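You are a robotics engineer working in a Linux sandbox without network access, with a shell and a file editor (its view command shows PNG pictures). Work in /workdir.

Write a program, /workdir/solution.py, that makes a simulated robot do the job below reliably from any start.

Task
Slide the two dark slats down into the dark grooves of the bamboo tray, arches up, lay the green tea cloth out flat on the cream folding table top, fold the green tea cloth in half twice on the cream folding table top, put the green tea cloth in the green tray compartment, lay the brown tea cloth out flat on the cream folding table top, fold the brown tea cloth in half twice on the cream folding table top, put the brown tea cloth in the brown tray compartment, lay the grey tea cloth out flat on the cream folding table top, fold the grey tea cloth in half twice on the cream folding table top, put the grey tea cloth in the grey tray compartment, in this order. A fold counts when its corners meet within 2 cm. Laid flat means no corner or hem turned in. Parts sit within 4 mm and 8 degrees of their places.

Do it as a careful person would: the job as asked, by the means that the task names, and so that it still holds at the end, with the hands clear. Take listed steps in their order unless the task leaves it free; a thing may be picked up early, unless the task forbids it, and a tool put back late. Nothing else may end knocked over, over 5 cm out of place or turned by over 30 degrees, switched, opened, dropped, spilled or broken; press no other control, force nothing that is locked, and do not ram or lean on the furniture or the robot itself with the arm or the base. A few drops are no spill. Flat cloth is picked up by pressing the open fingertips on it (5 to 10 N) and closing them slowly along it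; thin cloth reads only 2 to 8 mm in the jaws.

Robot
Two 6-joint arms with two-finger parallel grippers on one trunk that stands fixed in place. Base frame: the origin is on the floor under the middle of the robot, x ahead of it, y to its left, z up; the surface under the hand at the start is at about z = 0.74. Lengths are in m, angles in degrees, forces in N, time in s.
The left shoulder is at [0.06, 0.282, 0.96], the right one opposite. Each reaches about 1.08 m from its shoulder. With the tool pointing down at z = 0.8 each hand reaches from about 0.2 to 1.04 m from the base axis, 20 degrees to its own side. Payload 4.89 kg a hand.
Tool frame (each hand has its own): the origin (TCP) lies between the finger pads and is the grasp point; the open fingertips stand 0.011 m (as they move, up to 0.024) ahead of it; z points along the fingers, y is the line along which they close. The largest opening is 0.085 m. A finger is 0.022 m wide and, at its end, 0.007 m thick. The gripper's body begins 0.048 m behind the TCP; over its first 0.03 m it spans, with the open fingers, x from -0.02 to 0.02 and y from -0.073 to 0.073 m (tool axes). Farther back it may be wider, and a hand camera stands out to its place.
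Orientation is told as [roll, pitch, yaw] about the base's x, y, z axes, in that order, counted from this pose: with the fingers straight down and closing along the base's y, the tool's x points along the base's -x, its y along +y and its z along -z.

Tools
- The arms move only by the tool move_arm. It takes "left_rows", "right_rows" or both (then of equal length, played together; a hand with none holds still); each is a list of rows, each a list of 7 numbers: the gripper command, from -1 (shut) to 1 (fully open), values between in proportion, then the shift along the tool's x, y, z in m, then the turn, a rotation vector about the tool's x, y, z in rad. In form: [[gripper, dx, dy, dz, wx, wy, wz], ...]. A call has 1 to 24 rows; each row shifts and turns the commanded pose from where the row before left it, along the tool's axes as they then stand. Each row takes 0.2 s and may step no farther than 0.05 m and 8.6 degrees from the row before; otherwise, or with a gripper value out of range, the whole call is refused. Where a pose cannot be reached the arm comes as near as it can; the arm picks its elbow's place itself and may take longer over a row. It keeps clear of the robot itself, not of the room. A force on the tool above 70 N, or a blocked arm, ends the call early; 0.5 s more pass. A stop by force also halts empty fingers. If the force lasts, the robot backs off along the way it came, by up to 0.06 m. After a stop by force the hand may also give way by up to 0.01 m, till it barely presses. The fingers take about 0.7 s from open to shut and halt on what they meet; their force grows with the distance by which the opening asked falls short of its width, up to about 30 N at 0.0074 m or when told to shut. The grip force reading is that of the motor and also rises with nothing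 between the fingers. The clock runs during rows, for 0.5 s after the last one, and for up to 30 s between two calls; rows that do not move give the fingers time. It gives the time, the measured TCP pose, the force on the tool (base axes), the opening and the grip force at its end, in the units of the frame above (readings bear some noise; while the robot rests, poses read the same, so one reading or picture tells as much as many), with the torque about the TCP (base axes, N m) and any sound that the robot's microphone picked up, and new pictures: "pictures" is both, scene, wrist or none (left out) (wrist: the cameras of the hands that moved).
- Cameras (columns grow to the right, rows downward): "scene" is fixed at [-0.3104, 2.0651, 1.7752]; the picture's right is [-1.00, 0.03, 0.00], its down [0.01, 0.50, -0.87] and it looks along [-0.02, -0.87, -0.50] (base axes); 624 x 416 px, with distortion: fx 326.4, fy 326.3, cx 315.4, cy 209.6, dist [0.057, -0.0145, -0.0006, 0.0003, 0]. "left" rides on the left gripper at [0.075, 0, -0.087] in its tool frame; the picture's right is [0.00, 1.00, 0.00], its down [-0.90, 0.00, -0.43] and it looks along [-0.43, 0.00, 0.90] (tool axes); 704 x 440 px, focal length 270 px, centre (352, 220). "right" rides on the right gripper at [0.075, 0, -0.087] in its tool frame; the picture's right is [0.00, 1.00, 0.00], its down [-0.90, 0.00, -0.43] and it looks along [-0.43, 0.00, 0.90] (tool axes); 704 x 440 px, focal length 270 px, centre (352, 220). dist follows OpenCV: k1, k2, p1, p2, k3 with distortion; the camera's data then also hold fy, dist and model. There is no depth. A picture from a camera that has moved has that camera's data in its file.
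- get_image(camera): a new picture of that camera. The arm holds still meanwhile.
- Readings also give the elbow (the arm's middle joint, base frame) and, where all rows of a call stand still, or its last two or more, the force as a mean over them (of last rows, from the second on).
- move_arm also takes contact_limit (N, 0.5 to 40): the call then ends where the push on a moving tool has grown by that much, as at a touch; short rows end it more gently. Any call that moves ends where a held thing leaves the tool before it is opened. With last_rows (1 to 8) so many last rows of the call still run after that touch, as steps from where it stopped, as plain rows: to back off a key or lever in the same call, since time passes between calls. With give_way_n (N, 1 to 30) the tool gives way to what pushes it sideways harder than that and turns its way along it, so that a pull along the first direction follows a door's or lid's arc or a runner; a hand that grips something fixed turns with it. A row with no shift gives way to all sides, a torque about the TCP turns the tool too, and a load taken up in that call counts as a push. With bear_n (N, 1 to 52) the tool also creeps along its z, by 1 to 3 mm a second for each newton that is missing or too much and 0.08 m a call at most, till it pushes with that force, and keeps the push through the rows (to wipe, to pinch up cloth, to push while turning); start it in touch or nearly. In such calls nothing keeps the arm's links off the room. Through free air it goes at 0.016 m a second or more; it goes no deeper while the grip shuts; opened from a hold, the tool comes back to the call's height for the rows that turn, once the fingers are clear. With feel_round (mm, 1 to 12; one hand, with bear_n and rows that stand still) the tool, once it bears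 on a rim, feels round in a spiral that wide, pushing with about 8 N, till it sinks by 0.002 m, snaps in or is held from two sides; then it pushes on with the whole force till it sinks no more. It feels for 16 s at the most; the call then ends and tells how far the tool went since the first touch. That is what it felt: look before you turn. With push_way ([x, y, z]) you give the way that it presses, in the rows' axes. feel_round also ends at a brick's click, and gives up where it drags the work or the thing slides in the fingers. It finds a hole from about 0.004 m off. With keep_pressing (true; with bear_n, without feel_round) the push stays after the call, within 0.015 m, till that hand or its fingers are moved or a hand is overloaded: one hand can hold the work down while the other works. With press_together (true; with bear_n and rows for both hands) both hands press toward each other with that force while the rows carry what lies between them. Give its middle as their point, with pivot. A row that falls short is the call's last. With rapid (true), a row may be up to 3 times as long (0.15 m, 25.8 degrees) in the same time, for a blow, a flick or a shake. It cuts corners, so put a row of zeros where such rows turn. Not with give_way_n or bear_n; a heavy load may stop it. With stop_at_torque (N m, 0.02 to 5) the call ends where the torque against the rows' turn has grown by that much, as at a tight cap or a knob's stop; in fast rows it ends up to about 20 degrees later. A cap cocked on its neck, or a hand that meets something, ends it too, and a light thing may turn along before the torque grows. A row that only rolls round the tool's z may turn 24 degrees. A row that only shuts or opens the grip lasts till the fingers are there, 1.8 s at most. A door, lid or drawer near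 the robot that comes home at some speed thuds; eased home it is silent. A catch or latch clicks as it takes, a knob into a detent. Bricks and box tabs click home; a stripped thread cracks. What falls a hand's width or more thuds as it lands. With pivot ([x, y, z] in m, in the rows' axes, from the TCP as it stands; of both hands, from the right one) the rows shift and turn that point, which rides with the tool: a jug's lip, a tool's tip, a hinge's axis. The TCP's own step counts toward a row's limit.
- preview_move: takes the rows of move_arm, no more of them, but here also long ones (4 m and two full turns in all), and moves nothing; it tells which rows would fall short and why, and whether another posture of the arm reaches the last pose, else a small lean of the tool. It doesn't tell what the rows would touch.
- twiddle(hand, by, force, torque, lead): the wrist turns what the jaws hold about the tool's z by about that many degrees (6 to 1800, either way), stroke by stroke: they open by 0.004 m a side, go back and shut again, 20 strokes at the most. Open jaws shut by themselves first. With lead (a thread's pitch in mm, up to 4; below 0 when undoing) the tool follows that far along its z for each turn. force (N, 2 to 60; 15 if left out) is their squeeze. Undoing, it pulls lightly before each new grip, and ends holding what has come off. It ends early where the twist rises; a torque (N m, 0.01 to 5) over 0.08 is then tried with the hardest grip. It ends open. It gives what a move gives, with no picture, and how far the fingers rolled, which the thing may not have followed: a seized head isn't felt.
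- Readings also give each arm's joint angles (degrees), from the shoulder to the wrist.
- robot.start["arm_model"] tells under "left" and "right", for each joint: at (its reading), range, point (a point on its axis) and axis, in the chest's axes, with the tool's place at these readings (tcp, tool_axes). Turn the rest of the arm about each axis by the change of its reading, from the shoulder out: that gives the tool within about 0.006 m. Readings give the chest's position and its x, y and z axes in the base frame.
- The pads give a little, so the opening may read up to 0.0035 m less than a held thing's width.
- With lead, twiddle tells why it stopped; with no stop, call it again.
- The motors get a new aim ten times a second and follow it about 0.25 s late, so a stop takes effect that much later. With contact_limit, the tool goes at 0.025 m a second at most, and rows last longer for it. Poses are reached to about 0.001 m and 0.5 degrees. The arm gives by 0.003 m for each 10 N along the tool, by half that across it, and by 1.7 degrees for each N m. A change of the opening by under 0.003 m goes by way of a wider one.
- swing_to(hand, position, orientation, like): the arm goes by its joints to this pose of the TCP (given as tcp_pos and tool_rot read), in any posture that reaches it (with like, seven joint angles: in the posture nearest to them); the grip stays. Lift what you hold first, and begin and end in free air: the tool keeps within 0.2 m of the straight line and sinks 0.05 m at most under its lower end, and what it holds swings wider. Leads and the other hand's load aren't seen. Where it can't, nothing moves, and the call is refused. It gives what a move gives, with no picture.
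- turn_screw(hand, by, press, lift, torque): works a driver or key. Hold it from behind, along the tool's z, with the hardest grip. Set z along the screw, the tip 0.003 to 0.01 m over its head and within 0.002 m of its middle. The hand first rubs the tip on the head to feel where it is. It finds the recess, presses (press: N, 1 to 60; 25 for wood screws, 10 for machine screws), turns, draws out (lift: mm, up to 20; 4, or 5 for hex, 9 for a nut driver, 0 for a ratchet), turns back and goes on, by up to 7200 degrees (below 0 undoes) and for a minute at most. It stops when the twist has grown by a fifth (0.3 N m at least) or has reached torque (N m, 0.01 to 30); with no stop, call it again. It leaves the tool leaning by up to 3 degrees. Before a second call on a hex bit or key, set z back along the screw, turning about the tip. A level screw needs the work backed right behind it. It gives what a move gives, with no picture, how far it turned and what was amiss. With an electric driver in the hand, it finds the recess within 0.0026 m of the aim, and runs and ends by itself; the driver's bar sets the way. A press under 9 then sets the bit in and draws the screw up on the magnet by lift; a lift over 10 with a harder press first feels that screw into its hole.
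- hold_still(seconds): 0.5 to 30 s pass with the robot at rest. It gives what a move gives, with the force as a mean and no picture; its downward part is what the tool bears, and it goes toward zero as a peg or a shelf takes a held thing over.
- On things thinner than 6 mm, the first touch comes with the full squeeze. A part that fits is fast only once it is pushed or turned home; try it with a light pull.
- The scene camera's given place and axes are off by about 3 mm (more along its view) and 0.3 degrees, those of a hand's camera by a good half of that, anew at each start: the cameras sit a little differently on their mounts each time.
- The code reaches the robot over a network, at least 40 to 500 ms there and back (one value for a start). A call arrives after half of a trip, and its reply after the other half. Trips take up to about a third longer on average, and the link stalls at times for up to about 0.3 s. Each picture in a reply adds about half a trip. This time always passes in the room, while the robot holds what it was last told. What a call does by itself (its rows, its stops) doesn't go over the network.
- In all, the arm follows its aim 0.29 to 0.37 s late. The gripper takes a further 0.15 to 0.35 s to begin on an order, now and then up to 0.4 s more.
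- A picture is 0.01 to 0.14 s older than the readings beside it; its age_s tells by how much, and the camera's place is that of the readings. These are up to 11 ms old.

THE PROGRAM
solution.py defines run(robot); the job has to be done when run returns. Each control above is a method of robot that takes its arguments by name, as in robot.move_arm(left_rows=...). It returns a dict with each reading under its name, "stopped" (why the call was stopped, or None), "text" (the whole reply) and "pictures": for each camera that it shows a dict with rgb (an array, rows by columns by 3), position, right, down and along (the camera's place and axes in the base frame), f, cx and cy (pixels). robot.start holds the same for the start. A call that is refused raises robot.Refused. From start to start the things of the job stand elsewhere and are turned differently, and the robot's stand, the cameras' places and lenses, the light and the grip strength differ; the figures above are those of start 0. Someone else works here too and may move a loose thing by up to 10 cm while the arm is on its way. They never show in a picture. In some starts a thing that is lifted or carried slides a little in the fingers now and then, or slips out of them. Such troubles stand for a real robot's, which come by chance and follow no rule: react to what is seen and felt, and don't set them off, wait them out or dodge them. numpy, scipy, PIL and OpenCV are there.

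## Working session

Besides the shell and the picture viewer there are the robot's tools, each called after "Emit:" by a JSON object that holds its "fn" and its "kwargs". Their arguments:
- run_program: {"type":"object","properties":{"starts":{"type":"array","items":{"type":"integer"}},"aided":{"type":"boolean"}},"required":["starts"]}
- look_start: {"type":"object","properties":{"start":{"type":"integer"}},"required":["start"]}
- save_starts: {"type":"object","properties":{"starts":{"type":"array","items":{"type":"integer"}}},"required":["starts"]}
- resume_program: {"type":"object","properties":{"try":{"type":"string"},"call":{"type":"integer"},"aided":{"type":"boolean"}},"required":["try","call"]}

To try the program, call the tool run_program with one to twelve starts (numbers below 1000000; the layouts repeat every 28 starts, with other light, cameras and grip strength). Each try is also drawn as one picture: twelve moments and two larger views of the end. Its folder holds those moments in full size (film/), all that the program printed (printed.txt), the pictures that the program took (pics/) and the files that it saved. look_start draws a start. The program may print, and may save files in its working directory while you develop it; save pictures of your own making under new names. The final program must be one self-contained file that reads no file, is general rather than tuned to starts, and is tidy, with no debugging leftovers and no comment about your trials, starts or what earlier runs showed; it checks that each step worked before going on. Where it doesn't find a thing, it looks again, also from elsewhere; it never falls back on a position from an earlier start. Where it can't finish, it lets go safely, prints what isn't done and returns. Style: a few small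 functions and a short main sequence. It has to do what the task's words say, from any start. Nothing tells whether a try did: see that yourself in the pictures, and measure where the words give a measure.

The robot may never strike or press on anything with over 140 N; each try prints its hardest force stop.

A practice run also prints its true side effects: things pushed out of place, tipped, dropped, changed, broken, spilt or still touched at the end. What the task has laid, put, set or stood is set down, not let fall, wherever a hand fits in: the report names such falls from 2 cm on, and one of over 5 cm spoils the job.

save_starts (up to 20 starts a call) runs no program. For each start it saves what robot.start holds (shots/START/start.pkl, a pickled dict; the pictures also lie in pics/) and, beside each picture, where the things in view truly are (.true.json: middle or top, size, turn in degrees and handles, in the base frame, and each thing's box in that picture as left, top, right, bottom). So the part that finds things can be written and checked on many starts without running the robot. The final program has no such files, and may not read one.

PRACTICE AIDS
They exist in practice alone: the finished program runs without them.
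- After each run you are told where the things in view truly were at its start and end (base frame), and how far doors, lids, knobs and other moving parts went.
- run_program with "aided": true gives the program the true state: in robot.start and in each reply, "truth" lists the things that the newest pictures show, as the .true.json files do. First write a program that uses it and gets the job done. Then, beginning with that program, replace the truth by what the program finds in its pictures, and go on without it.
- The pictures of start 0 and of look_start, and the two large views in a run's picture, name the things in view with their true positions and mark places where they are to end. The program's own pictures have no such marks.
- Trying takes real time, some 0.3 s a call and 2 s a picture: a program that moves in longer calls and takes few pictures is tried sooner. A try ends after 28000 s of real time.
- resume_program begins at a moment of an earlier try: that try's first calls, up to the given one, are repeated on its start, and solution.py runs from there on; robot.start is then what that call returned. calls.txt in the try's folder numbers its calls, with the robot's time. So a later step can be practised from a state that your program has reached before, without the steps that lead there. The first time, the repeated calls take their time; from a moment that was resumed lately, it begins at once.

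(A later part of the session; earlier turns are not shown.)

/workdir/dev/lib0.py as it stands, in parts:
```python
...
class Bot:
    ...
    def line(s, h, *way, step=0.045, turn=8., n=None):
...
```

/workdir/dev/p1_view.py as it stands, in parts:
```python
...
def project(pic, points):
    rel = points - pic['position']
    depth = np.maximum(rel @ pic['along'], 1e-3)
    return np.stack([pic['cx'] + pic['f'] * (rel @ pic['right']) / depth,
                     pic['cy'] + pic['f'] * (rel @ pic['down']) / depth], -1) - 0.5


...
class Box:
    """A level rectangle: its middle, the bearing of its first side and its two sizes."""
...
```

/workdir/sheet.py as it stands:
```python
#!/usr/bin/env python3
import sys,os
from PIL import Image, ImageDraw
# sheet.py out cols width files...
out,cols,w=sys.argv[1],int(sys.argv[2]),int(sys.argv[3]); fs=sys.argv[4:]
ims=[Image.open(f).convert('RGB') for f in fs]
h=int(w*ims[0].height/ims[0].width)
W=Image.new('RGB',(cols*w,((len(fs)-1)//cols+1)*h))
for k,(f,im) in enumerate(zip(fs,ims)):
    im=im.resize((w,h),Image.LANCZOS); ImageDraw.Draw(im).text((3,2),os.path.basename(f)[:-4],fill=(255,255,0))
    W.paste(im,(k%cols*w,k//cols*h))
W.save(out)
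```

```bash
cd /workdir && cat dev/e4.py; cat ks.py; cat fake.py faketest.py
```

```text
class Job:
    def __init__(s, robot):
        s.arms = Arms(robot); st = robot.start
        t = truth(st, 'cream folding table top')[0]; s.table = Box(t['top'], 45, t['size'])
        s.heaps = {c: np.array(truth(st, c + ' tea cloth')[0]['centre'][:2]) for c in ('green', 'brown', 'grey')}
        s.goal = {c: np.array(truth(st, c + ' tray compartment')[0]['top'][:2]) for c in s.heaps}
        a = bearing(s.heaps['green'] - s.heaps['grey']) - 91
        s.basket = Box(s.heaps['brown'] + 0.0055 * heading(a + 90), a, (0.155, 0.52))
        front = s.table.size[1] / 2 - 0.018
        u = -0.4
        u = max(k for k in np.arange(-0.45, 0.1, 0.003) if any(s.basket.holds(s.table.place(k, v), 0.018) for v in np.linspace(front, front - SIDE, 12)))
        s.spot = Box(s.table.place(u + SIDE / 2, front - SIDE / 2), 45, (SIDE, SIDE))

    def see(s, tag, xy=None, height=0.42):
        xy = s.spot.centre if xy is None else xy
        s.arms.travel({'left': viewpoint('left', xy, height, -45)}, {'left': OPEN})
        pic = s.arms.picture('left'); cov = hidden(pic, s.arms, 'left')
        plan = Plan(pic, cov, xy, 0.3)
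        free = s.table.holds(plan.xy, -0.003) & ~s.basket.holds(plan.xy, 0.004) & (s.basket.local(plan.xy)[..., 0] > 0) & (s.table.local(plan.xy)[..., 0] < 0.33)
        cloth = Cloth(plan, free); cloth.found = cloth.corners() if cloth.outline is not None else []
        cloth.name = keep(tag, pic=pic, cov=np.packbits(cov), xy=xy, table=vars(s.table), basket=vars(s.basket))
        draw(cloth.name, cloth, (), cloth.found); log(cloth.name, 'area', cloth.area / SIDE ** 2, [round(c.score, 2) for c in cloth.found])
        return cloth

    def pinch_pose(s, hand, xy, across, near=None):
        best = None; near = s.arms.aim[hand][3] if near is None else near
        for dev in (0, 15, -15, 30, -30, 45, -45, 60, -60, 75, -75, 90):
            for yaw in wrap(across + 90 + dev, 180) + np.array([-180, 0, 180]):
                for tilt in (0, -5, 5, -10, 10, -15, 15, -20, 20, -25, 25, -30, 30, -35):
                    p = pose(xy, 0.011 * abs(np.sin(np.radians(tilt))), yaw, tilt * heading(yaw))
                    if reaches(hand, raised(p, 0.01)):
                        cost = abs(dev) + abs(tilt) + 0.12 * abs(yaw - near) + (40 if tilt > 20 and hand == 'right' else 0)
                        if best is None or cost < best[0]: best = cost, p
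                        break
        return None if best is None else best[1]

    def pinch(s, goals, gap=0.035, force=6):
        A = s.arms; gaps = {h: gap for h in goals}
        A.travel(goals, gaps, clear=0.08)
        A.move({h: [raised(p, 0.03), raised(p, 0.004)] for h, p in goals.items()}, step=0.03)
        widths = np.r_[gap, np.linspace(gap, 0, 6), 0, 0]
        A.play({h: [A.aim[h] + [0, 0, 0, 0.1 * (k % 2), 0, 0] for k in range(len(widths))] for h in goals}, {h: widths for h in goals}, bear_n=force)
        A.move({h: [raised(A.aim[h], 0.02)] for h in goals})
        return all(A.width(h) > 0.0008 for h in goals)

    def drag(s, hand, start, end, length, yaw):
        A = s.arms
        up = A.aim[hand].copy(); up[2] = TABLE_Z + length + 0.04
        A.move({hand: [up, pose(start, length + 0.03, yaw)]})
        A.move({hand: [pose(start + 0.15 * (end - start), length - 0.01, yaw), pose(start + 0.8 * (end - start), 0.07, yaw), pose(end, 0.02, yaw)]}, step=0.035)

    def stretch(s, mid, along, height, yaws):
        A = s.arms
        now = dist(A.aim['left'], A.aim['right']); span = min(now, 0.19)
        at = lambda d: {'left': pose(mid + along * d / 2, height, yaws[0]), 'right': pose(mid - along * d / 2, height, yaws[1], 25 * along)}
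        c = (A.aim['left'][:2] + A.aim['right'][:2]) / 2
        up = {h: np.r_[A.aim[h][:2], TABLE_Z + 0.15, A.aim[h][3:]] for h in SHOULDER}
        A.move({h: [up[h], at(span)[h]] for h in SHOULDER})
        A.move({h: [at(0.38)[h]] for h in SHOULDER}, step=0.005, contact_limit=3)
        d = dist(A.where('left'), A.where('right')); log('span', d)
        return d

    def lay(s, start, end, along, span, length, yaws, low=0.012):
        A = s.arms; way = unit(end - start)
        at = lambda m, z: {'left': pose(m + along * span / 2, z, yaws[0]), 'right': pose(m - along * span / 2, z, yaws[1], 20 * along)}
        steps = [at(start, length + 0.025)]
        A.move({h: [p[h] for p in steps] for h in SHOULDER})
        steps = [at(start + 0.035 * way, length - 0.01), at(start + 0.55 * (end - start), 0.55 * length), at(end - 0.03 * way, 0.04), at(end, low)]
        A.move({h: [p[h] for p in steps] for h in SHOULDER}, step=0.03)


def run(robot):
    J = Job(robot); A = J.arms; st = START(); S = J.spot
    colour = ('green', 'brown', 'grey')[st % 3]; gap = (0.03, 0.04)[st // 3 % 2]; inset = 0.022
    log(colour, gap, time.ctime())
    RY = -128
    A.travel({'left': pose(S.place(0.15, 0.3), 0.3, -45)}, {'left': OPEN})
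    p = in_reach('right', pose(J.heaps[colour], 0.012, J.basket.angle - 180))
    A.travel({'right': p}, {'right': 0.05}); A.move({'right': [p]}, step=0.03); A.grip(['right'], 0)
    J.drag('right', S.place(-0.07, 0.07), S.place(-0.07, -0.14), 0.2, RY)
    A.grip(['right'], 0.06); A.travel({'right': pose(S.place(-0.33, -0.05), 0.2, RY)})
    c = J.see('out')
    good = [k for k in c.found if k.score > 0.4] or c.found[:1]
    ok = [k for k in good if J.pinch_pose('right', k.xy + inset * heading(k.inward), k.inward) is not None]
    if not ok:
        k = good[0]
        J.pinch({'left': J.pinch_pose('left', k.xy + inset * heading(k.inward), k.inward)}, gap)
        J.drag('left', S.place(0.13, 0.05), S.place(-0.115, -0.1), 0.34, A.aim['left'][3])
        A.grip(['left'], 0.05)
        c = J.see('relaid')
        ok = [k for k in c.found if J.pinch_pose('right', k.xy + inset * heading(k.inward), k.inward) is not None]
    k = ok[0]
    A.travel({'left': pose(S.place(0.15, 0.3), 0.3, -45)})
    J.pinch({'right': J.pinch_pose('right', k.xy + inset * heading(k.inward), k.inward)}, gap)
    J.drag('right', S.place(-0.07, 0.09), S.place(-0.08, -0.24), 0.34, RY)
    for it in range(4):
        c = J.see('held'); a = A.where('right')[:2]
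        far = [k for k in c.found if dist(k.xy, a) > 0.13]
        adj = [k for k in far if k.score > 0.4 and dist(k.xy, a) < SIDE + 0.005]
        if adj:
            k = adj[0]; xy = k.xy + inset * heading(k.inward); across = k.inward
        else:
            o = c.outline; i = np.argmax(np.linalg.norm(o - a, axis=1))
            j = max((i + 65) % len(o), (i - 65) % len(o), key=lambda j: dist(o[j], a))
            across = bearing(o[(j + 10) % len(o)] - o[j - 10]) - 90
            xy = o[j] + 0.012 * heading(across)
        draw(c.name, c, [xy], c.found)
        if not J.pinch({'left': J.pinch_pose('left', xy, across)}, gap): continue
        yaws = (45, -128)
        d = J.stretch(S.place(-0.03, 0.0), S.axes[0], 0.30, yaws)
        if d < SIDE - 0.005 and adj:
            J.lay(S.place(0, -0.16), S.place(0, 0.115), S.axes[0], d - 0.004, 0.25, yaws)
            A.grip(SHOULDER, 0.04)
            A.travel({'right': pose(S.place(-0.33, 0), 0.2, RY), 'left': pose(S.place(0.1, 0.1), 0.2, 0)})
            break
        al = heading(45 + 30); way = heading(45 + 30 - 90)
        end = S.place(-0.11, -0.14) + al * d / 2
        J.lay(end - 0.21 * way, end, al, d - 0.006, 0.21, (75, -105), low=0.02)
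        A.grip(['left'], 0.05)
    else:
        return
    c = J.see('flat')
    if c.area < 0.85 * SIDE ** 2: return
    B = box_round(c.outline, 45); log('box', B.size, B.angle)
    span = B.size[0] - 0.03
    J.pinch({h: J.pinch_pose(h, B.place(sg * span / 2, 0), B.angle + 90, near) for h, sg, near in (('left', 1, 45), ('right', -1, RY))}, 0.04)
    A.move({h: [raised(A.aim[h], 0.13)] for h in SHOULDER}, step=0.03)
    J.lay(S.place(0, -0.05), S.place(0, 0.1), S.axes[0], span, 0.13, (45, RY))
    A.grip(SHOULDER, 0.04)
    A.travel({'right': pose(S.place(-0.33, 0), 0.2, RY), 'left': pose(S.place(0.1, 0.1), 0.2, 0)})
    c = J.see('half', height=0.33)
    B = box_round(c.outline, 45); log('box', B.size, B.angle)
    J.pinch({'left': J.pinch_pose('left', B.centre, B.angle, -45)}, (0.04, 0.06)[st // 6 % 2])
    J.drag('left', B.place(0.06, 0), B.place(-0.09, 0), 0.12, -45)
    A.grip(['left'], 0.04)
    c = J.see('quarter', height=0.3)
    B = box_round(c.outline, 45); log('box', B.size, B.angle)
    log(time.ctime())
#!/usr/bin/env python3
# ks.py out run size starts... : one row per start of the debug maps
import sys,glob,os
from PIL import Image, ImageDraw
out,run,w=sys.argv[1],sys.argv[2],int(sys.argv[3]); pat=os.environ.get('PAT','k*')
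rows=[(s,sorted(sum((glob.glob(f'runs/{run}_start{s}/{p}.jpg') for p in pat.split(',')),[]))) for s in sys.argv[4:]]
cols=int(os.environ.get('COLS',0))
if cols:
    fs=[(s,f) for s,r in rows for f in r]; rows=[fs[i:i+cols] for i in range(0,len(fs),cols)]
else: rows=[[(s,f) for f in r] for s,r in rows]
W=Image.new('RGB',(max(map(len,rows))*w,len(rows)*w)); c=int(os.environ.get('CROP',50))
for i,r in enumerate(rows):
    for j,(s,f) in enumerate(r):
        im=Image.open(f); im=im.crop((c,c,im.width-c,im.height-c)).resize((w,w),Image.LANCZOS); ImageDraw.Draw(im).text((3,2),s+' '+os.path.basename(f)[:-4],fill=(255,255,0),stroke_width=1,stroke_fill=(0,0,0)); W.paste(im,(j*w,i*w))
W.save(out)
"""kinematic stand-in for the robot: checks row limits and code paths offline"""
import pickle,json,sys,os,numpy as np
from scipy.spatial.transform import Rotation as Rot
R0=np.diag([-1.,1,-1])
class Fake:
    class Refused(Exception): pass
    def __init__(s,st,pic=None):
        s.start=pickle.load(open(f'/workdir/shots/{st}/start.pkl','rb')); s.r=dict(s.start); s.pic=pic
        T={}
        for c in ['scene','left','right']:
            for x in json.load(open(f'/workdir/shots/{st}/pics/000_{c}.true.json'))['things']: T[(x['name'],tuple(x.get('centre',x.get('top'))))]=x
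        s.start['truth']=list(T.values())
    def move_arm(s,**k):
        r=dict(s.r)
        for h in('left','right'):
            rows=k.get(h+'_rows')
            if not rows: continue
            assert len(rows)<=24
            p=np.array(r[h+'_tcp_pos']); R=Rot.from_euler('xyz',r[h+'_tool_rot'],degrees=True).as_matrix()@R0
            f=3 if k.get('rapid') else 1
            for w in rows:
                assert np.linalg.norm(w[1:4])<=0.05*f and np.degrees(np.linalg.norm(w[4:]))<=8.6*f and abs(w[0])<=1,w
                p=p+R@w[1:4]; R=R@Rot.from_rotvec(w[4:]).as_matrix()
            r[h+'_tcp_pos']=list(p); r[h+'_tool_rot']=list(Rot.from_matrix(R@R0).as_euler('xyz',degrees=True)); r[h+'_width']=max(0.002,(w[0]+1)*0.0425)
            n=len(rows)
        r['time_s']+=0.2*n+0.9; r['stopped']=None; s.r=r; return r
    def get_image(s,camera):
        import cv2
        p=np.array(s.r[camera+'_tcp_pos']); R=Rot.from_euler('xyz',s.r[camera+'_tool_rot'],degrees=True).as_matrix()@R0
        pic=dict(position=p+R@[0.075,0,-0.087],right=R@[0,1,0],down=R@[-0.903,0,-0.43],along=R@[-0.43,0,0.903],f=270.5,cx=352,cy=220)
        pic['rgb']=s.pic(pic); return {'pictures':{camera:pic}}
import sys; sys.path.insert(0,'/workdir')
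import fake, solution as S, numpy as np, cv2
def pic(p):
    im=np.full((440,704,3),160,np.uint8); B=S.Box([0.86,0.33],45,(0.25,0.25))
    q=lambda pts:S.project(p,np.array([[*B.place(*x),0.742] for x in pts])).astype(np.int32)
    cv2.fillPoly(im,[q([(-.125,-.125),(-.125,.125),(.125,.125),(.125,-.125)])],(60,100,60))
    for v in np.linspace(-.105,.105,5): cv2.fillPoly(im,[q([(-.125,v-.003),(-.125,v+.003),(.125,v+.003),(.125,v-.003)])],(160,160,160))
    return im
S.run(fake.Fake(5,pic))
```

View /workdir/start0/pics/000_scene.png

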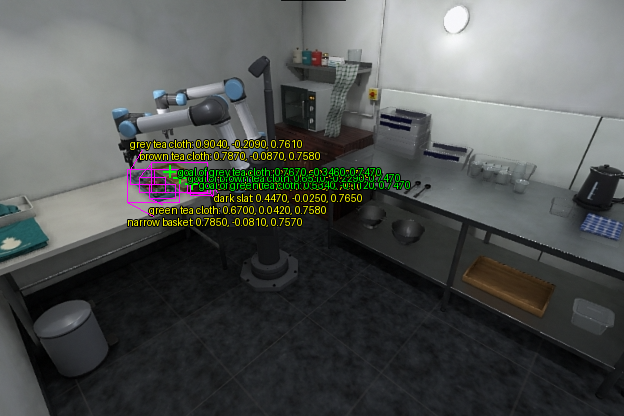

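```bash
cd /workdir && ls runs runs/006_start7 runs/003_start0/pics && cat runs/006_start7/log.txt | cut -c1-200 && python3 - <<'E'
import json
for c in ['scene']:
    d=json.load(open(f'shots/0/pics/000_{c}.true.json'))
    for x in d['things']: print(x)
E
```

```text
runs:
003_start0
004_start0
004_start15
004_start6
005_start0
006_start0
006_start1
006_start10
006_start11
006_start2
006_start3
006_start4
006_start5
006_start6
006_start7
006_start8
006_start9

runs/003_start0/pics:
000_left.json
000_left.png
000_right.json
000_right.png
000_scene.json
000_scene.png
003_right.json
003_right.png
006_right.json
006_right.png
008_right.json
008_right.png
011_right.json
011_right.png
013_right.json
013_right.png
015_right.json
015_right.png
018_right.json
018_right.png
024_left.json
024_left.png
024_scene.json
024_scene.png
026_right.json
026_right.png
026_scene.json
026_scene.png
032_left.json
032_left.png
032_scene.json
032_scene.png

runs/006_start7:
calls.txt
film
film.png
k001_out.jpg
k001_out.pkl
k002_held.jpg
k002_held.pkl
k003_held.jpg
k003_held.pkl
k004_held.jpg
k004_held.pkl
k005_flat.jpg
k005_flat.pkl
log.txt
pics
printed.txt
solution.py
brown 0.03 Mon Dec 21 18:38:00 2026
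  #1 t3 n7 3.1/3s L 0.788 0.648 h0.300 y-45 l0 w85.0
  #2 t6 n9 2.8/3s R 0.863 -0.059 h0.111 y-152 l0 w50.3
  #3 t8 n4 1.7/6s R 0.866 -0.062 h0.012 y-152 l0 w50.3
  #4 t10 n1 2.3/18s R 0.866 -0.063 h0.012 y-152 l0 w2.4
  #5 t14 n15 4.0/33s R 0.794 0.333 h0.228 y-128 l41 w2.4
  #6 t17 n10 3.0/24s R 0.927 0.173 h0.020 y-128 l36 w2.4
  #7 t19 n1 1.9/14s R 0.927 0.174 h0.019 y-128 l36 w60.0
  #8 t20 n2 1.4/8s R 0.926 0.173 h0.111 y-128 l36 w60.0
  #9 t22 n4 1.7/3s R 0.693 0.062 h0.199 y-128 l1 w60.0
  #10 t24 n6 2.5/3s L 0.848 0.306 h0.297 y-45 l10 w85.0
k001_out area 0.32 [np.float32(0.72), np.float32(0.17), np.float32(0.16), np.float32(0.04), np.float32(0.04)]
  #12 t28 n6 3.8/4s L 0.788 0.651 h0.298 y-45 l0 w85.0
  #13 t30 n4 1.9/3s R 0.826 0.232 h0.077 y-126 l24 e[ 1  0 -3] w29.9
  #14 t32 n3 1.7/3s R 0.824 0.233 h0.009 y-126 l25 w29.9
  #15 t34 n9 2.7/11s R 0.826 0.236 h0.005 y-126 l25 e[ 2  4 -4] w2.0 F[-1.  -0.8  5.8]
  #16 t36 n1 1.1/6s R 0.825 0.237 h0.021 y-126 l25 e[-1  1 -4] w2.0
  #17 t39 n11 3.1/17s R 0.783 0.343 h0.370 y-128 l52 e[ 2 -3  0] w2.0
  #18 t43 n15 4.1/24s R 0.972 0.090 h0.021 y-128 l35 e[-3  2  1] w2.0
  #19 t45 n6 2.2/13s L 0.849 0.305 h0.297 y-45 l10 w85.0
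k002_held area 0.335 [np.float32(0.31), np.float32(0.24), np.float32(0.22), np.float32(0.2), np.float32(0.18)]
  #21 t48 n4 3.4/14s L 0.897 0.270 h0.079 y22 l0 w29.3
  #22 t50 n3 1.5/10s L 0.898 0.268 h0.004 y22 l0 w29.3
  #23 t52 n9 2.6/22s L 0.899 0.268 h0.003 y22 l1 w5.7 F[-0.2 -1.4  6.5]
  #24 t54 n1 1.1/10s L 0.899 0.269 h0.018 y22 l0 e[-1  1 -5] w5.4
  #25 t57 n9 3.3/26s L 0.938 0.379 h0.302 y45 l8 w3.3 F[-1.8 -1.9  0.7] R 0.805 0.242 h0.301 y-128 l32 w2.0 F[ 0.9  1.9 -0.6]
  #26 t58 n19 1.5/9s L 0.941 0.379 h0.301 y45 l9 e[-66 -66   1] w3.3 F[-2.  -1.9  0.7] R 0.803 0.241 h0.301 y-128 l32 e[65 64  1] w2.0 F[ 3.   2.5 -0.2] STOP row 3 (right hand): the force on the tool 
span 0.195
  #27 t60 n5 1.9/14s L 0.762 0.396 h0.231 y75 l1 e[ 0  1 -4] w3.2 F[-1.1 -2.4 -0.2] R 0.711 0.212 h0.233 y-105 l20 w2.0 F[ 2.3  2.  -1.2]
  #28 t64 n12 3.4/29s L 0.970 0.342 h0.020 y75 l1 e[6 1 0] w3.2 F[-0.4 -3.4  0.2] R 0.913 0.157 h0.018 y-105 l32 e[-3 -1 -2] w2.0 F[1.5 2.5 0.7]
  #29 t65 n1 1.7/10s L 0.971 0.343 h0.020 y75 l1 e[7 2 0] w50.4
  #30 t68 n2 2.2/10s L 0.972 0.343 h0.111 y75 l4 w50.4
  #31 t70 n8 2.6/12s L 0.846 0.306 h0.300 y-45 l10 e[-2  0  3] w85.5
k003_held area 0.497 [np.float32(0.76), np.float32(0.28), np.float32(0.08)]
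  #33 t73 n4 3.1/11s L 0.781 0.264 h0.077 y-96 l0 e[-1  0 -3] w30.2
  #34 t75 n3 1.5/6s L 0.784 0.263 h0.004 y-96 l0 w30.2
  #35 t78 n9 3.3/15s L 0.784 0.263 h0.002 y-96 l0 w0.5 F[-1.2  0.2  6.5]
  #36 t79 n1 1.1/6s L 0.784 0.263 h0.018 y-96 l0 e[-1  0 -3] w0.4
  #37 t81 n3 1.8/13s L 0.784 0.264 h0.110 y-96 l0 w0.0 STOP row 3 (left hand): the held thing left the tool; the commanded pose is now the measured o
  #38 t83 n4 2.3/13s L 0.847 0.305 h0.300 y-45 l10 e[-1 -1  3] w85.4
k004_held area 0.503 [np.float32(0.41), np.float32(0.4), np.float32(0.4), np.float32(0.22)]
  #40 t86 n4 3.0/12s L 0.990 0.324 h0.081 y-76 l16 w30.3
  #41 t88 n3 1.5/7s L 0.988 0.321 h0.005 y-77 l15 w30.3
  #42 t90 n9 2.7/11s L 0.989 0.320 h0.005 y-77 l15 w2.5 F[-0.8 -0.2  6.3]
  #43 t92 n1 1.3/6s L 0.988 0.319 h0.021 y-77 l16 e[-1 -1 -4] w2.5
  #44 t96 n19 4.7/26s L 0.933 0.374 h0.299 y45 l8 w2.5 R 0.809 0.248 h0.299 y-128 l34 w2.0 F[1.  1.7 0.5]
  #45 t98 n20 1.8/8s L 0.942 0.382 h0.300 y45 l10 e[-65 -64   0] w2.5 R 0.800 0.239 h0.299 y-128 l32 e[61 62 -1] w2.0 STOP row 5 (right hand): the force on the tool changed by as much as was asked; th
span 0.202
  #46 t100 n4 1.9/9s L 1.080 0.287 h0.275 y45 l37 e[ 3 -2  0] w2.5 R 0.935 0.148 h0.273 y-128 l42 w2.0
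  #47 t104 n15 3.9/17s L 0.882 0.486 h0.013 y45 l0 w2.5 F[ 0.3 -1.5  3.2] R 0.745 0.345 h0.013 y-128 l27 e[3 1 1] w2.0
  #48 t106 n1 1.7/8s L 0.882 0.486 h0.012 y45 l0 w40.2 R 0.745 0.344 h0.013 y-128 l27 w40.1
  #49 t108 n3 1.7/4s R 0.745 0.344 h0.112 y-128 l29 w40.1 L 0.884 0.484 h0.110 y45 l0 w40.2
  #50 t110 n4 2.5/3s R 0.662 0.099 h0.200 y-128 l0 w40.1 L 0.891 0.476 h0.201 y0 l0 e[-3  2  1] w40.2
  #51 t113 n3 3.0/4s L 0.849 0.302 h0.298 y-45 l10 e[ 1 -4  0] w85.1
k005_flat area 0.614 [np.float32(0.77), np.float32(0.51), np.float32(0.08)]
{'name': 'bamboo tray', 'centre': [0.651, -0.229, 0.756], 'size': [0.182, 0.502, 0.032], 'yaw': -135.0, 'tilt': 0, 'foot_top_z': [0.74, 0.772], 'box': [151, 162, 207, 192]}
{'name': 'dark slat', 'centre': [0.419, 0.003, 0.765], 'size': [0.168, 0.005, 0.042], 'yaw': -135.0, 'tilt': 0, 'foot_top_z': [0.744, 0.786], 'box': [190, 183, 213, 195]}
{'name': 'dark slat', 'centre': [0.447, -0.025, 0.765], 'size': [0.168, 0.005, 0.042], 'yaw': -135.0, 'tilt': 0, 'foot_top_z': [0.744, 0.786], 'box': [187, 182, 210, 193]}
{'name': 'green tea cloth', 'centre': [0.67, 0.042, 0.758], 'corners': [[0.671, -0.066, 0.749], [0.773, 0.038, 0.745], [0.674, 0.147, 0.745], [0.569, 0.05, 0.754]], 'top_z': 0.789, 'box': [149, 184, 175, 198]}
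{'name': 'cream folding table top', 'top': [0.992, 0.152, 0.74], 'size': [1.259, 0.69], 'yaw': -135.0}
{'name': 'green tray compartment', 'top': [0.534, -0.112, 0.747], 'size': [0.16, 0.16], 'yaw': -135.0}
{'name': 'brown tea cloth', 'centre': [0.787, -0.087, 0.758], 'corners': [[0.786, -0.188, 0.756], [0.892, -0.089, 0.745], [0.789, 0.023, 0.745], [0.674, -0.069, 0.745]], 'top_z': 0.784, 'box': [139, 177, 165, 192]}
{'name': 'brown tray compartment', 'top': [0.651, -0.229, 0.747], 'size': [0.16, 0.16], 'yaw': -135.0}
{'name': 'grey tea cloth', 'centre': [0.904, -0.209, 0.761], 'corners': [[0.908, -0.305, 0.753], [1.002, -0.222, 0.745], [0.909, -0.107, 0.745], [0.832, -0.165, 0.747]], 'top_z': 0.79, 'box': [130, 169, 154, 184]}
{'name': 'grey tray compartment', 'top': [0.767, -0.346, 0.747], 'size': [0.16, 0.16], 'yaw': -135.0}
{'name': 'narrow basket', 'centre': [0.785, -0.081, 0.757], 'size': [0.155, 0.52, 0.035], 'yaw': -137.0, 'tilt': 0, 'foot_top_z': [0.74, 0.775], 'box': [127, 169, 179, 202]}
```

```bash
cd /workdir && python3 ks.py v/a.jpg 006 330 0 7 8 9 && python3 sheet.py v/b.jpg 2 900 runs/003_start0/pics/003_right.png runs/003_start0/pics/006_right.png runs/003_start0/pics/008_right.png runs/003_start0/pics/011_right.png runs/003_start0/pics/013_right.png runs/003_start0/pics/015_right.png
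```

```text
(no output)
```

View /workdir/v/a.jpg

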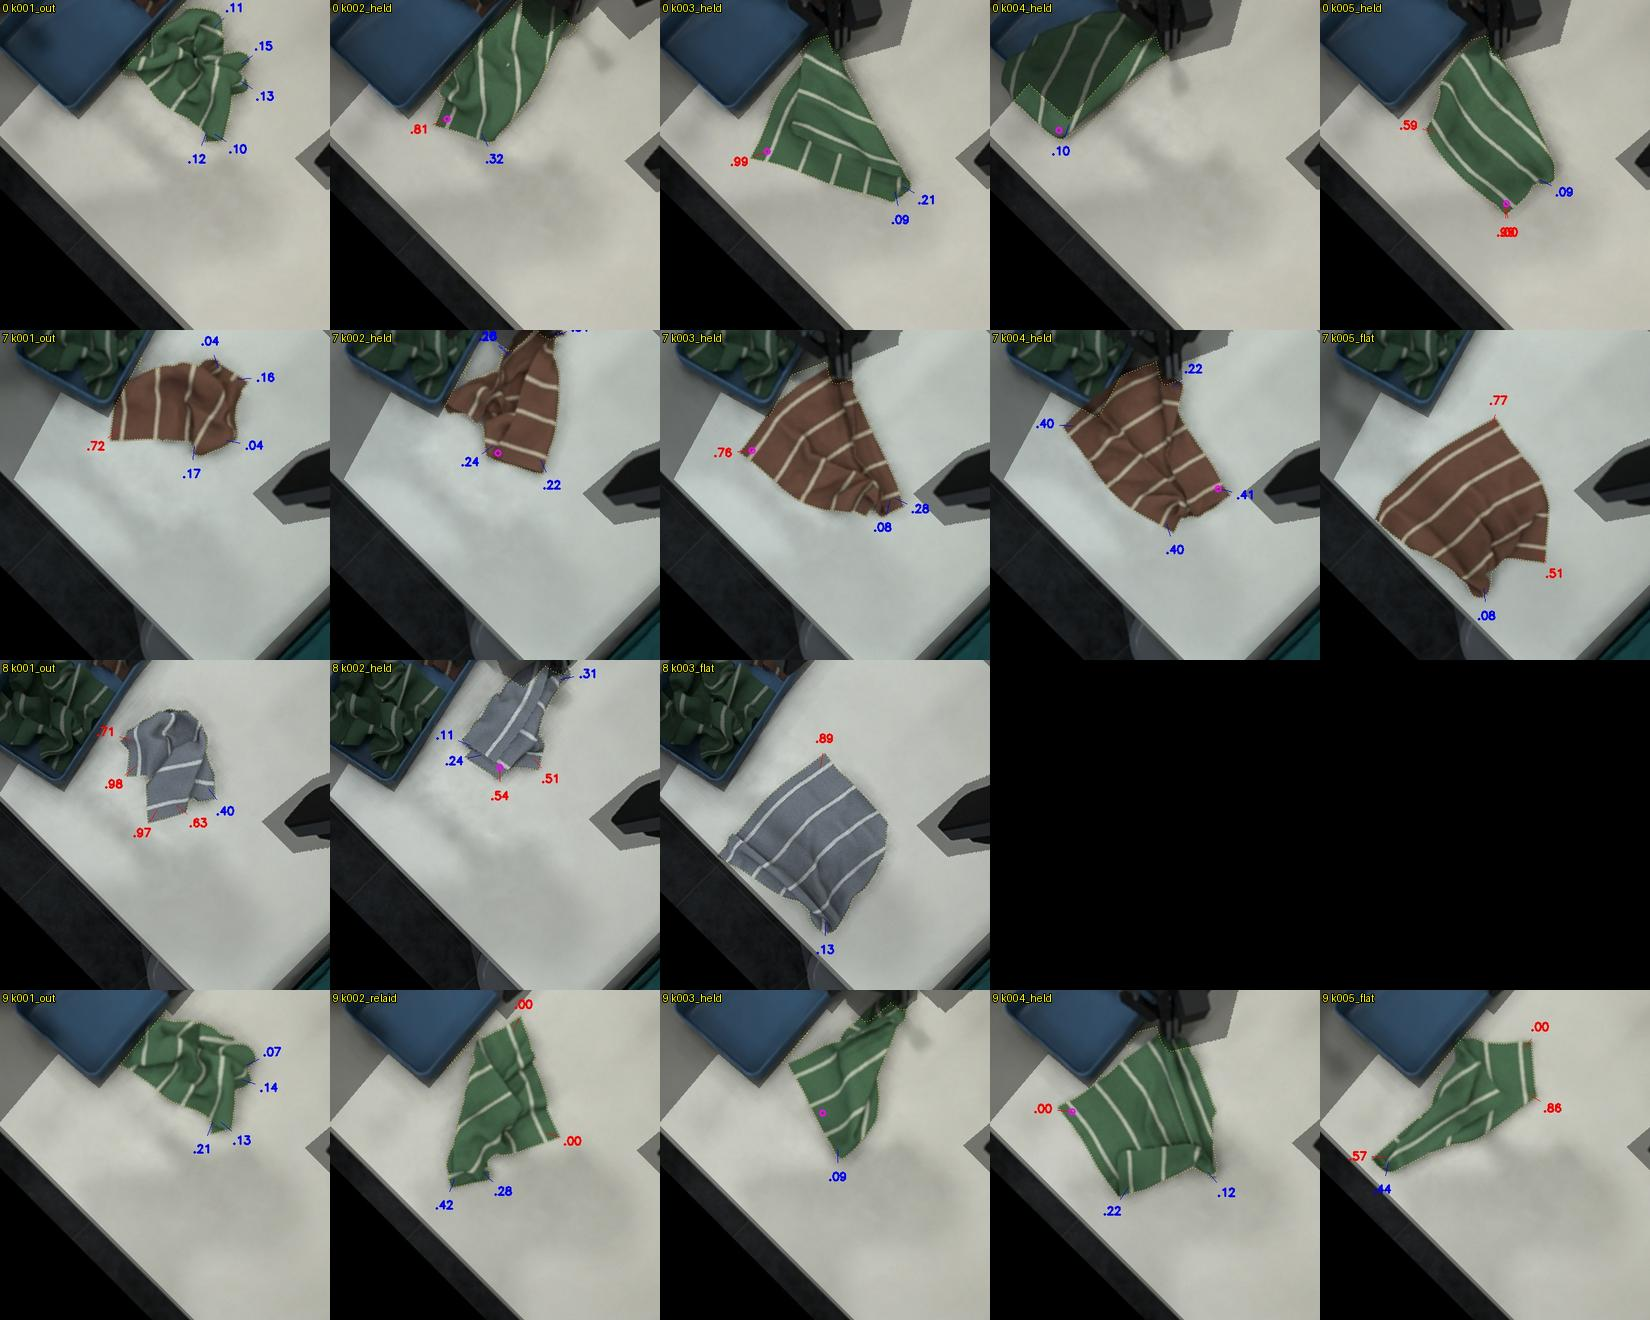

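View /workdir/v/b.jpg

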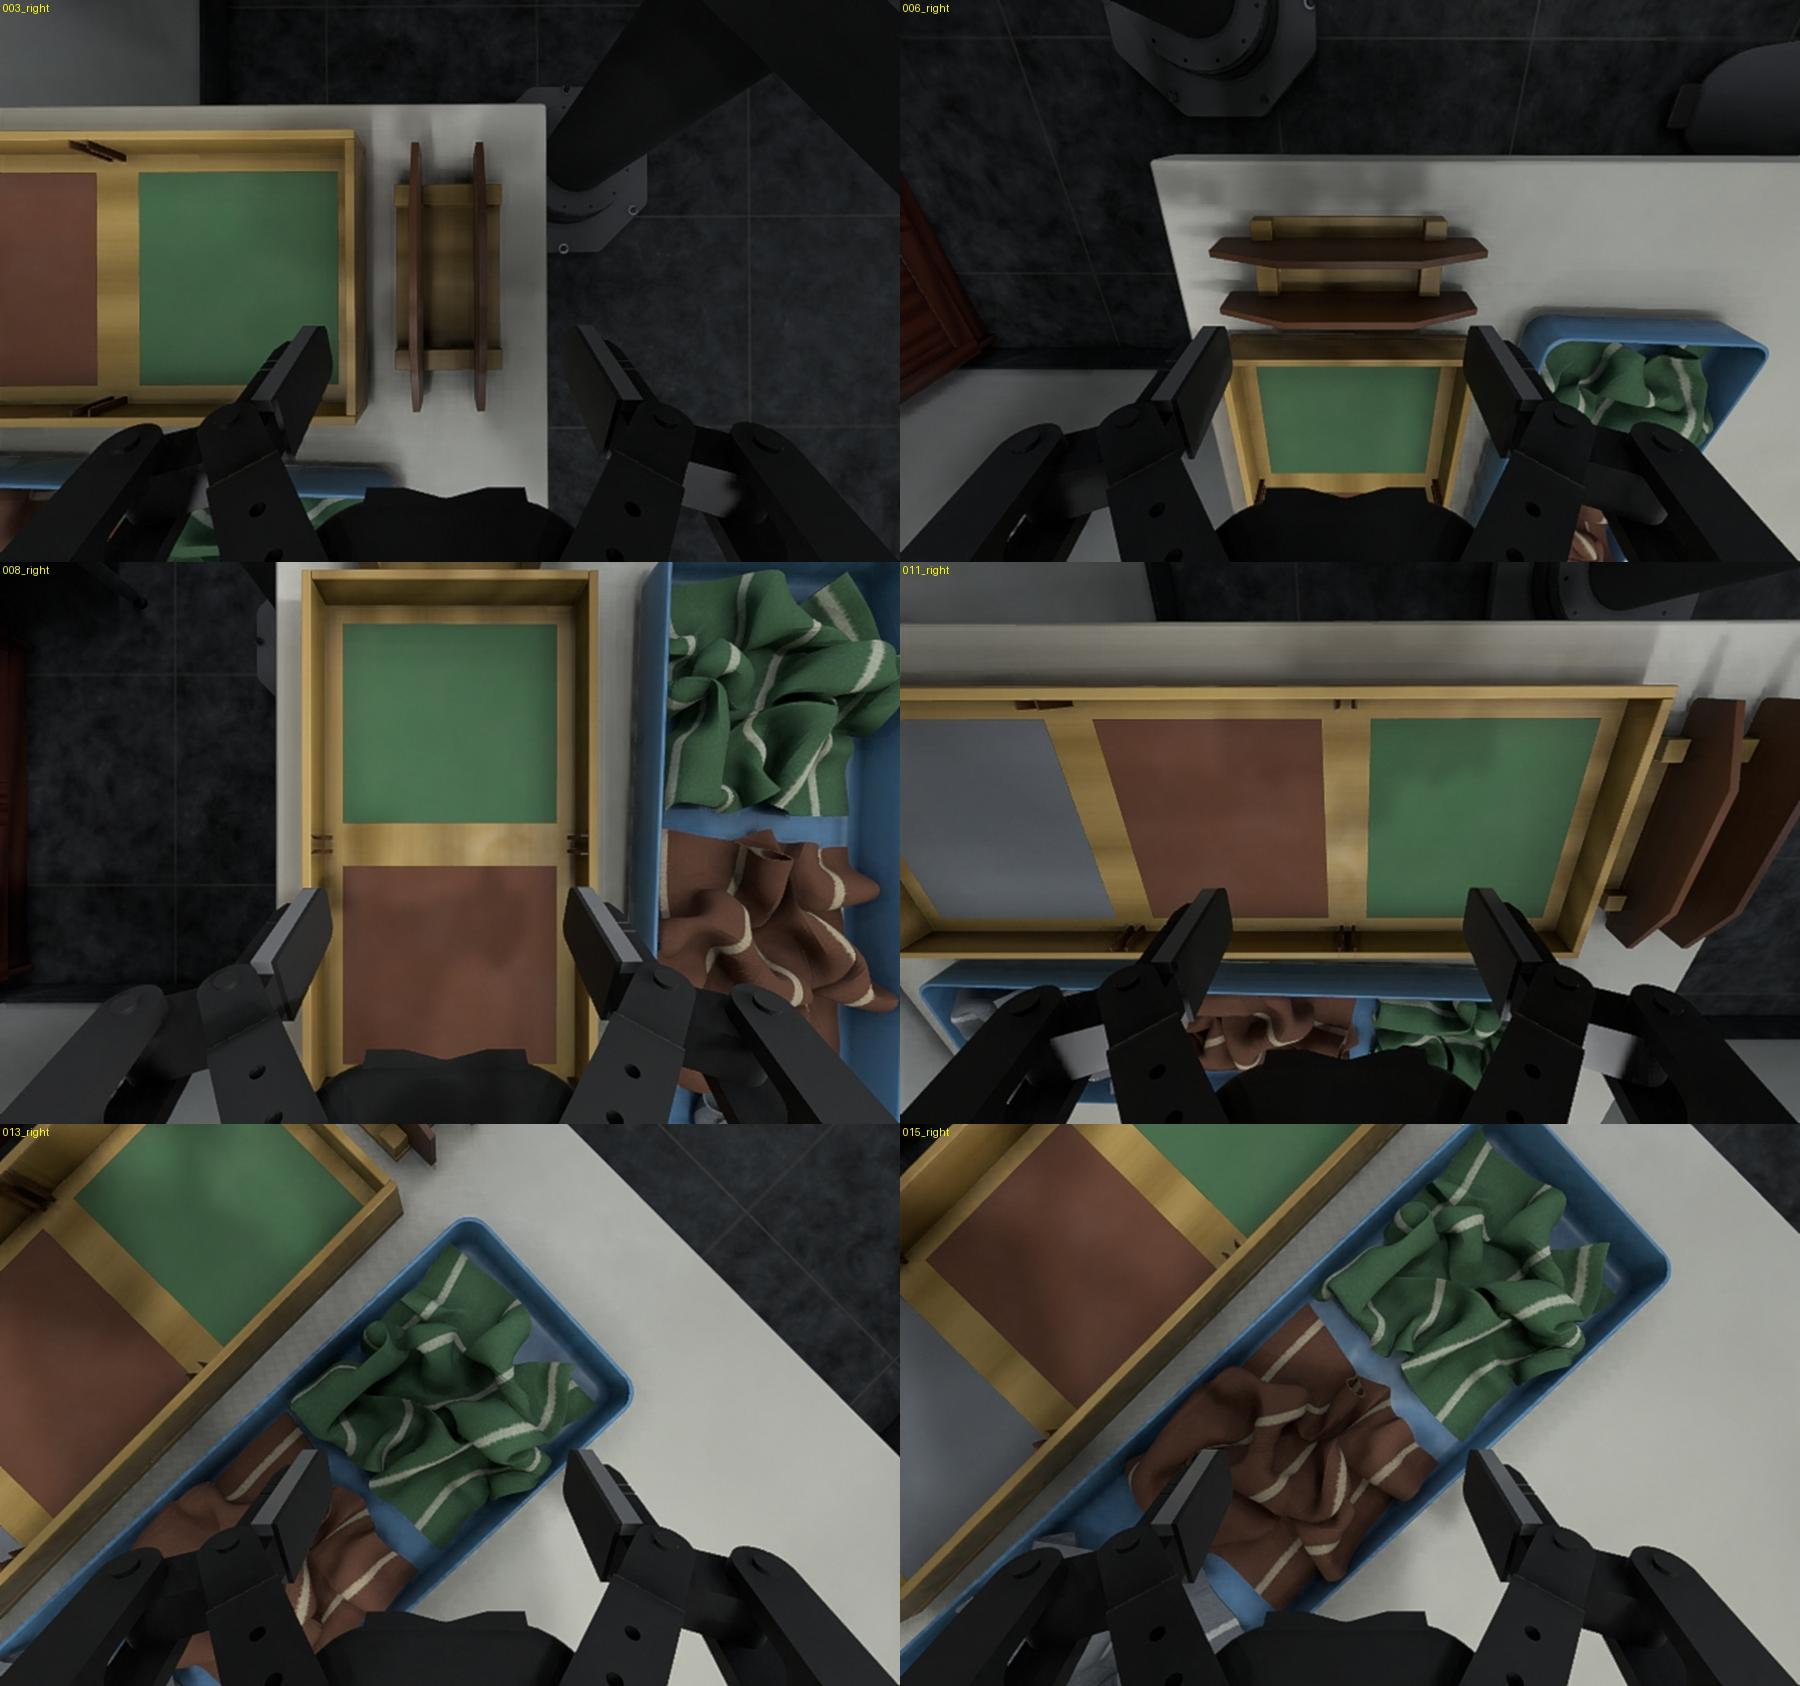

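```bash
cd /workdir && cat > /tmp/m.py <<'E'
import sys; sys.path.insert(0,'/workdir')
import pickle, numpy as np, cv2, solution as S
ims=[]
for f in ['006_start7/k005_flat','006_start8/k003_flat','006_start9/k004_held','006_start0/k003_held']:
    d=pickle.load(open(f'runs/{f}.pkl','rb')); pic=d['pic']
    B=S.Box(d['xy'],45,(1,1))
    g=np.stack(np.meshgrid(np.arange(-0.2,0.2,0.0005),np.arange(0.2,-0.2,-0.0005)),-1)
    xy=B.centre+g@B.axes
    px=S.project(pic,np.dstack([xy,np.full(xy.shape[:2],0.742)])).astype(np.float32)
    im=cv2.remap(pic['rgb'],px,None,cv2.INTER_CUBIC)[...,::-1].copy()
    for k in range(0,800,40):
        cv2.line(im,(k,0),(k,8 if k%200 else 20),(0,0,255)); cv2.line(im,(0,k),(8 if k%200 else 20,k),(0,0,255))
    ims.append(im)
cv2.imwrite('v/a.jpg',np.vstack([np.hstack(ims[:2]),np.hstack(ims[2:])]))
E
timeout 60 python3 /tmp/m.py; grep -h -B1 -A1 " n9 " runs/006_start*/log.txt | grep " n9 " | grep F | cut -c1-120 | head -70
```

```text
  #15 t33 n9 2.7/16s R 0.916 0.087 h0.007 y-128 l20 e[ 3  3 -1] w5.2 F[0.5 1.3 5.6]
  #23 t54 n9 2.7/17s L 0.726 0.167 h0.002 y-111 l0 w2.1 F[0.4 1.  6.6]
  #35 t83 n9 2.8/16s L 0.711 0.217 h0.002 y-111 l0 w1.4 F[ 0.6 -0.9  5.7]
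  #48 t115 n9 2.8/18s L 0.653 0.183 h0.004 y22 l0 w6.3 F[0.1 1.3 5.5]
  #60 t140 n9 2.7/13s L 0.833 0.295 h0.002 y-5 l0 w2.4 F[1.  0.3 7.5]
  #15 t32 n9 2.5/12s R 0.761 0.304 h0.006 y-134 l31 e[ 4  4 -3] w2.0 F[-0.7 -1.8  6.2]
  #23 t50 n9 2.6/25s L 0.740 0.212 h0.004 y-113 l0 w2.9 F[ 1.3 -0.9  5.5]
  #35 t72 n9 2.6/17s L 0.761 0.443 h0.033 y94 l6 e[ -1  -2 -17] w0.0 F[ -1.4 -22.2   2.6]
  #38 t77 n9 2.7/19s L 0.787 0.287 h0.290 y-45 l11 e[ 3  1 -8] w84.5 F[-0.9 -3.  -8.6]
  #42 t84 n9 2.6/13s L 0.856 0.164 h0.037 y-74 l3 e[ 0  1 16] w6.5 F[14.4 17.1  9.9]
  #54 t111 n9 2.6/16s L 0.816 0.264 h0.005 y-17 l1 w3.9 F[-1.2 -0.8  6.6]
  #15 t35 n9 2.7/15s R 0.803 0.158 h0.004 y-102 l10 w2.9 F[0.5 0.9 6.7]
  #23 t53 n9 2.7/22s L 0.852 0.243 h0.003 y-129 l0 w7.5 F[-0.6 -0.4  6.5]
  #15 t33 n9 2.6/14s R 0.774 0.336 h0.007 y-127 l31 e[ 2  4 -4] w0.0 F[-0.7 -0.4  4.6]
  #23 t52 n9 2.6/13s L 0.762 0.346 h0.001 y-121 l0 e[ 0  0 -6] w0.0 F[-1.9  0.3  7.6]
  #30 t64 n9 2.6/15s L 0.760 0.347 h0.002 y-119 l0 w3.2 F[1.2 0.4 6. ]
  #15 t38 n9 2.6/14s R 0.787 0.238 h0.005 y18 l20 e[ 3  1 -3] w1.0 F[-1.3 -0.3  5.3]
  #24 t60 n9 2.7/17s L 0.789 0.242 h0.002 y22 l0 e[ 1 -3 -2] w2.0 F[-0.4 -1.7  5.1]
  #15 t38 n9 2.7/14s R 0.773 0.219 h0.003 y-112 l11 e[ 3  1 -3] w1.8 F[ 1.5 -0.8  7.1]
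  #23 t56 n9 2.7/19s L 0.840 0.273 h0.003 y33 l0 w0.0 F[1.2 0.  6. ]
  #30 t68 n9 2.8/19s L 0.829 0.285 h0.003 y38 l1 e[ 1 -1 -3] w0.0 F[ 1.1 -1.8  3.7]
  #37 t80 n9 2.8/23s L 0.833 0.285 h0.003 y39 l0 w0.0 F[1.1 0.3 5.3]
  #44 t91 n9 2.7/11s L 0.825 0.292 h0.003 y39 l0 w0.0 F[ 1.1 -2.2  6.6]
  #15 t36 n9 2.6/12s R 0.866 0.233 h0.006 y-132 l31 e[ 4  3 -5] w2.9 F[-0.3 -0.3  5.5]
  #23 t54 n9 2.6/23s L 0.808 0.138 h0.004 y-130 l0 w6.8 F[ 1.1 -1.5  6.7]
  #36 t78 n9 2.5/18s L 0.876 0.221 h0.003 y3 l0 w8.5 F[-0.2 -0.8  6.4]
  #48 t100 n9 2.5/14s L 0.809 0.280 h0.002 y-78 l0 w3.7 F[0.8 0.8 6.5]
  #60 t123 n9 2.5/12s L 0.914 0.291 h0.003 y31 l0 w6.8 F[ 0.5 -0.5  5.7]
  #14 t32 n9 2.6/14s L 0.860 0.294 h0.002 y28 l0 w0.5 F[ 0.1 -1.   4.8]
  #25 t56 n9 2.6/17s R 0.909 0.160 h0.008 y-143 l30 e[ 2  2 -3] w2.5 F[-1.1 -0.9  5.8]
  #33 t73 n9 2.5/21s L 0.938 0.206 h0.002 y26 l0 w4.0 F[-0.3 -1.6  6.5]
  #15 t34 n9 2.8/14s R 0.794 0.175 h0.003 y-134 l10 e[ 1  1 -3] w0.0 F[ 0.  -0.4  6.4]
  #23 t52 n9 2.8/17s L 0.795 0.174 h0.002 y17 l0 w1.7 F[ 1.  -0.3  6.2]
  #35 t81 n9 2.8/21s L 0.793 0.174 h0.002 y32 l1 w1.3 F[ 0.5 -1.   7.2]
  #15 t34 n9 2.7/11s R 0.826 0.236 h0.005 y-126 l25 e[ 2  4 -4] w2.0 F[-1.  -0.8  5.8]
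  #23 t52 n9 2.6/22s L 0.899 0.268 h0.003 y22 l1 w5.7 F[-0.2 -1.4  6.5]
  #25 t57 n9 3.3/26s L 0.938 0.379 h0.302 y45 l8 w3.3 F[-1.8 -1.9  0.7] R 0.805 0.242 h0.301 y-128 l32 w2.0 F[ 0.9  1.9 
  #35 t78 n9 3.3/15s L 0.784 0.263 h0.002 y-96 l0 w0.5 F[-1.2  0.2  6.5]
  #42 t90 n9 2.7/11s L 0.989 0.320 h0.005 y-77 l15 w2.5 F[-0.8 -0.2  6.3]
  #15 t38 n9 2.7/16s R 0.842 0.236 h0.006 y-129 l26 e[ 3  3 -4] w2.0 F[-1.7 -0.2  7.2]
  #23 t55 n9 2.7/26s L 0.886 0.233 h0.004 y-0 l0 w4.2 F[-0.3 -1.5  6.5]
  #14 t34 n9 2.9/18s L 0.878 0.264 h0.003 y20 l0 w2.5 F[-0.6  0.7  4.5]
  #25 t60 n9 2.9/16s R 0.836 0.128 h0.003 y-144 l10 w2.1 F[-0.2 -1.4  6.2]
  #33 t81 n9 3.0/17s L 0.804 0.252 h0.002 y-117 l0 w2.5 F[0.5 0.2 6. ]
  #45 t111 n9 2.9/12s L 0.684 0.250 h0.002 y-85 l0 e[ 1  0 -4] w3.4 F[ 1.9 -0.6  6.8]
```

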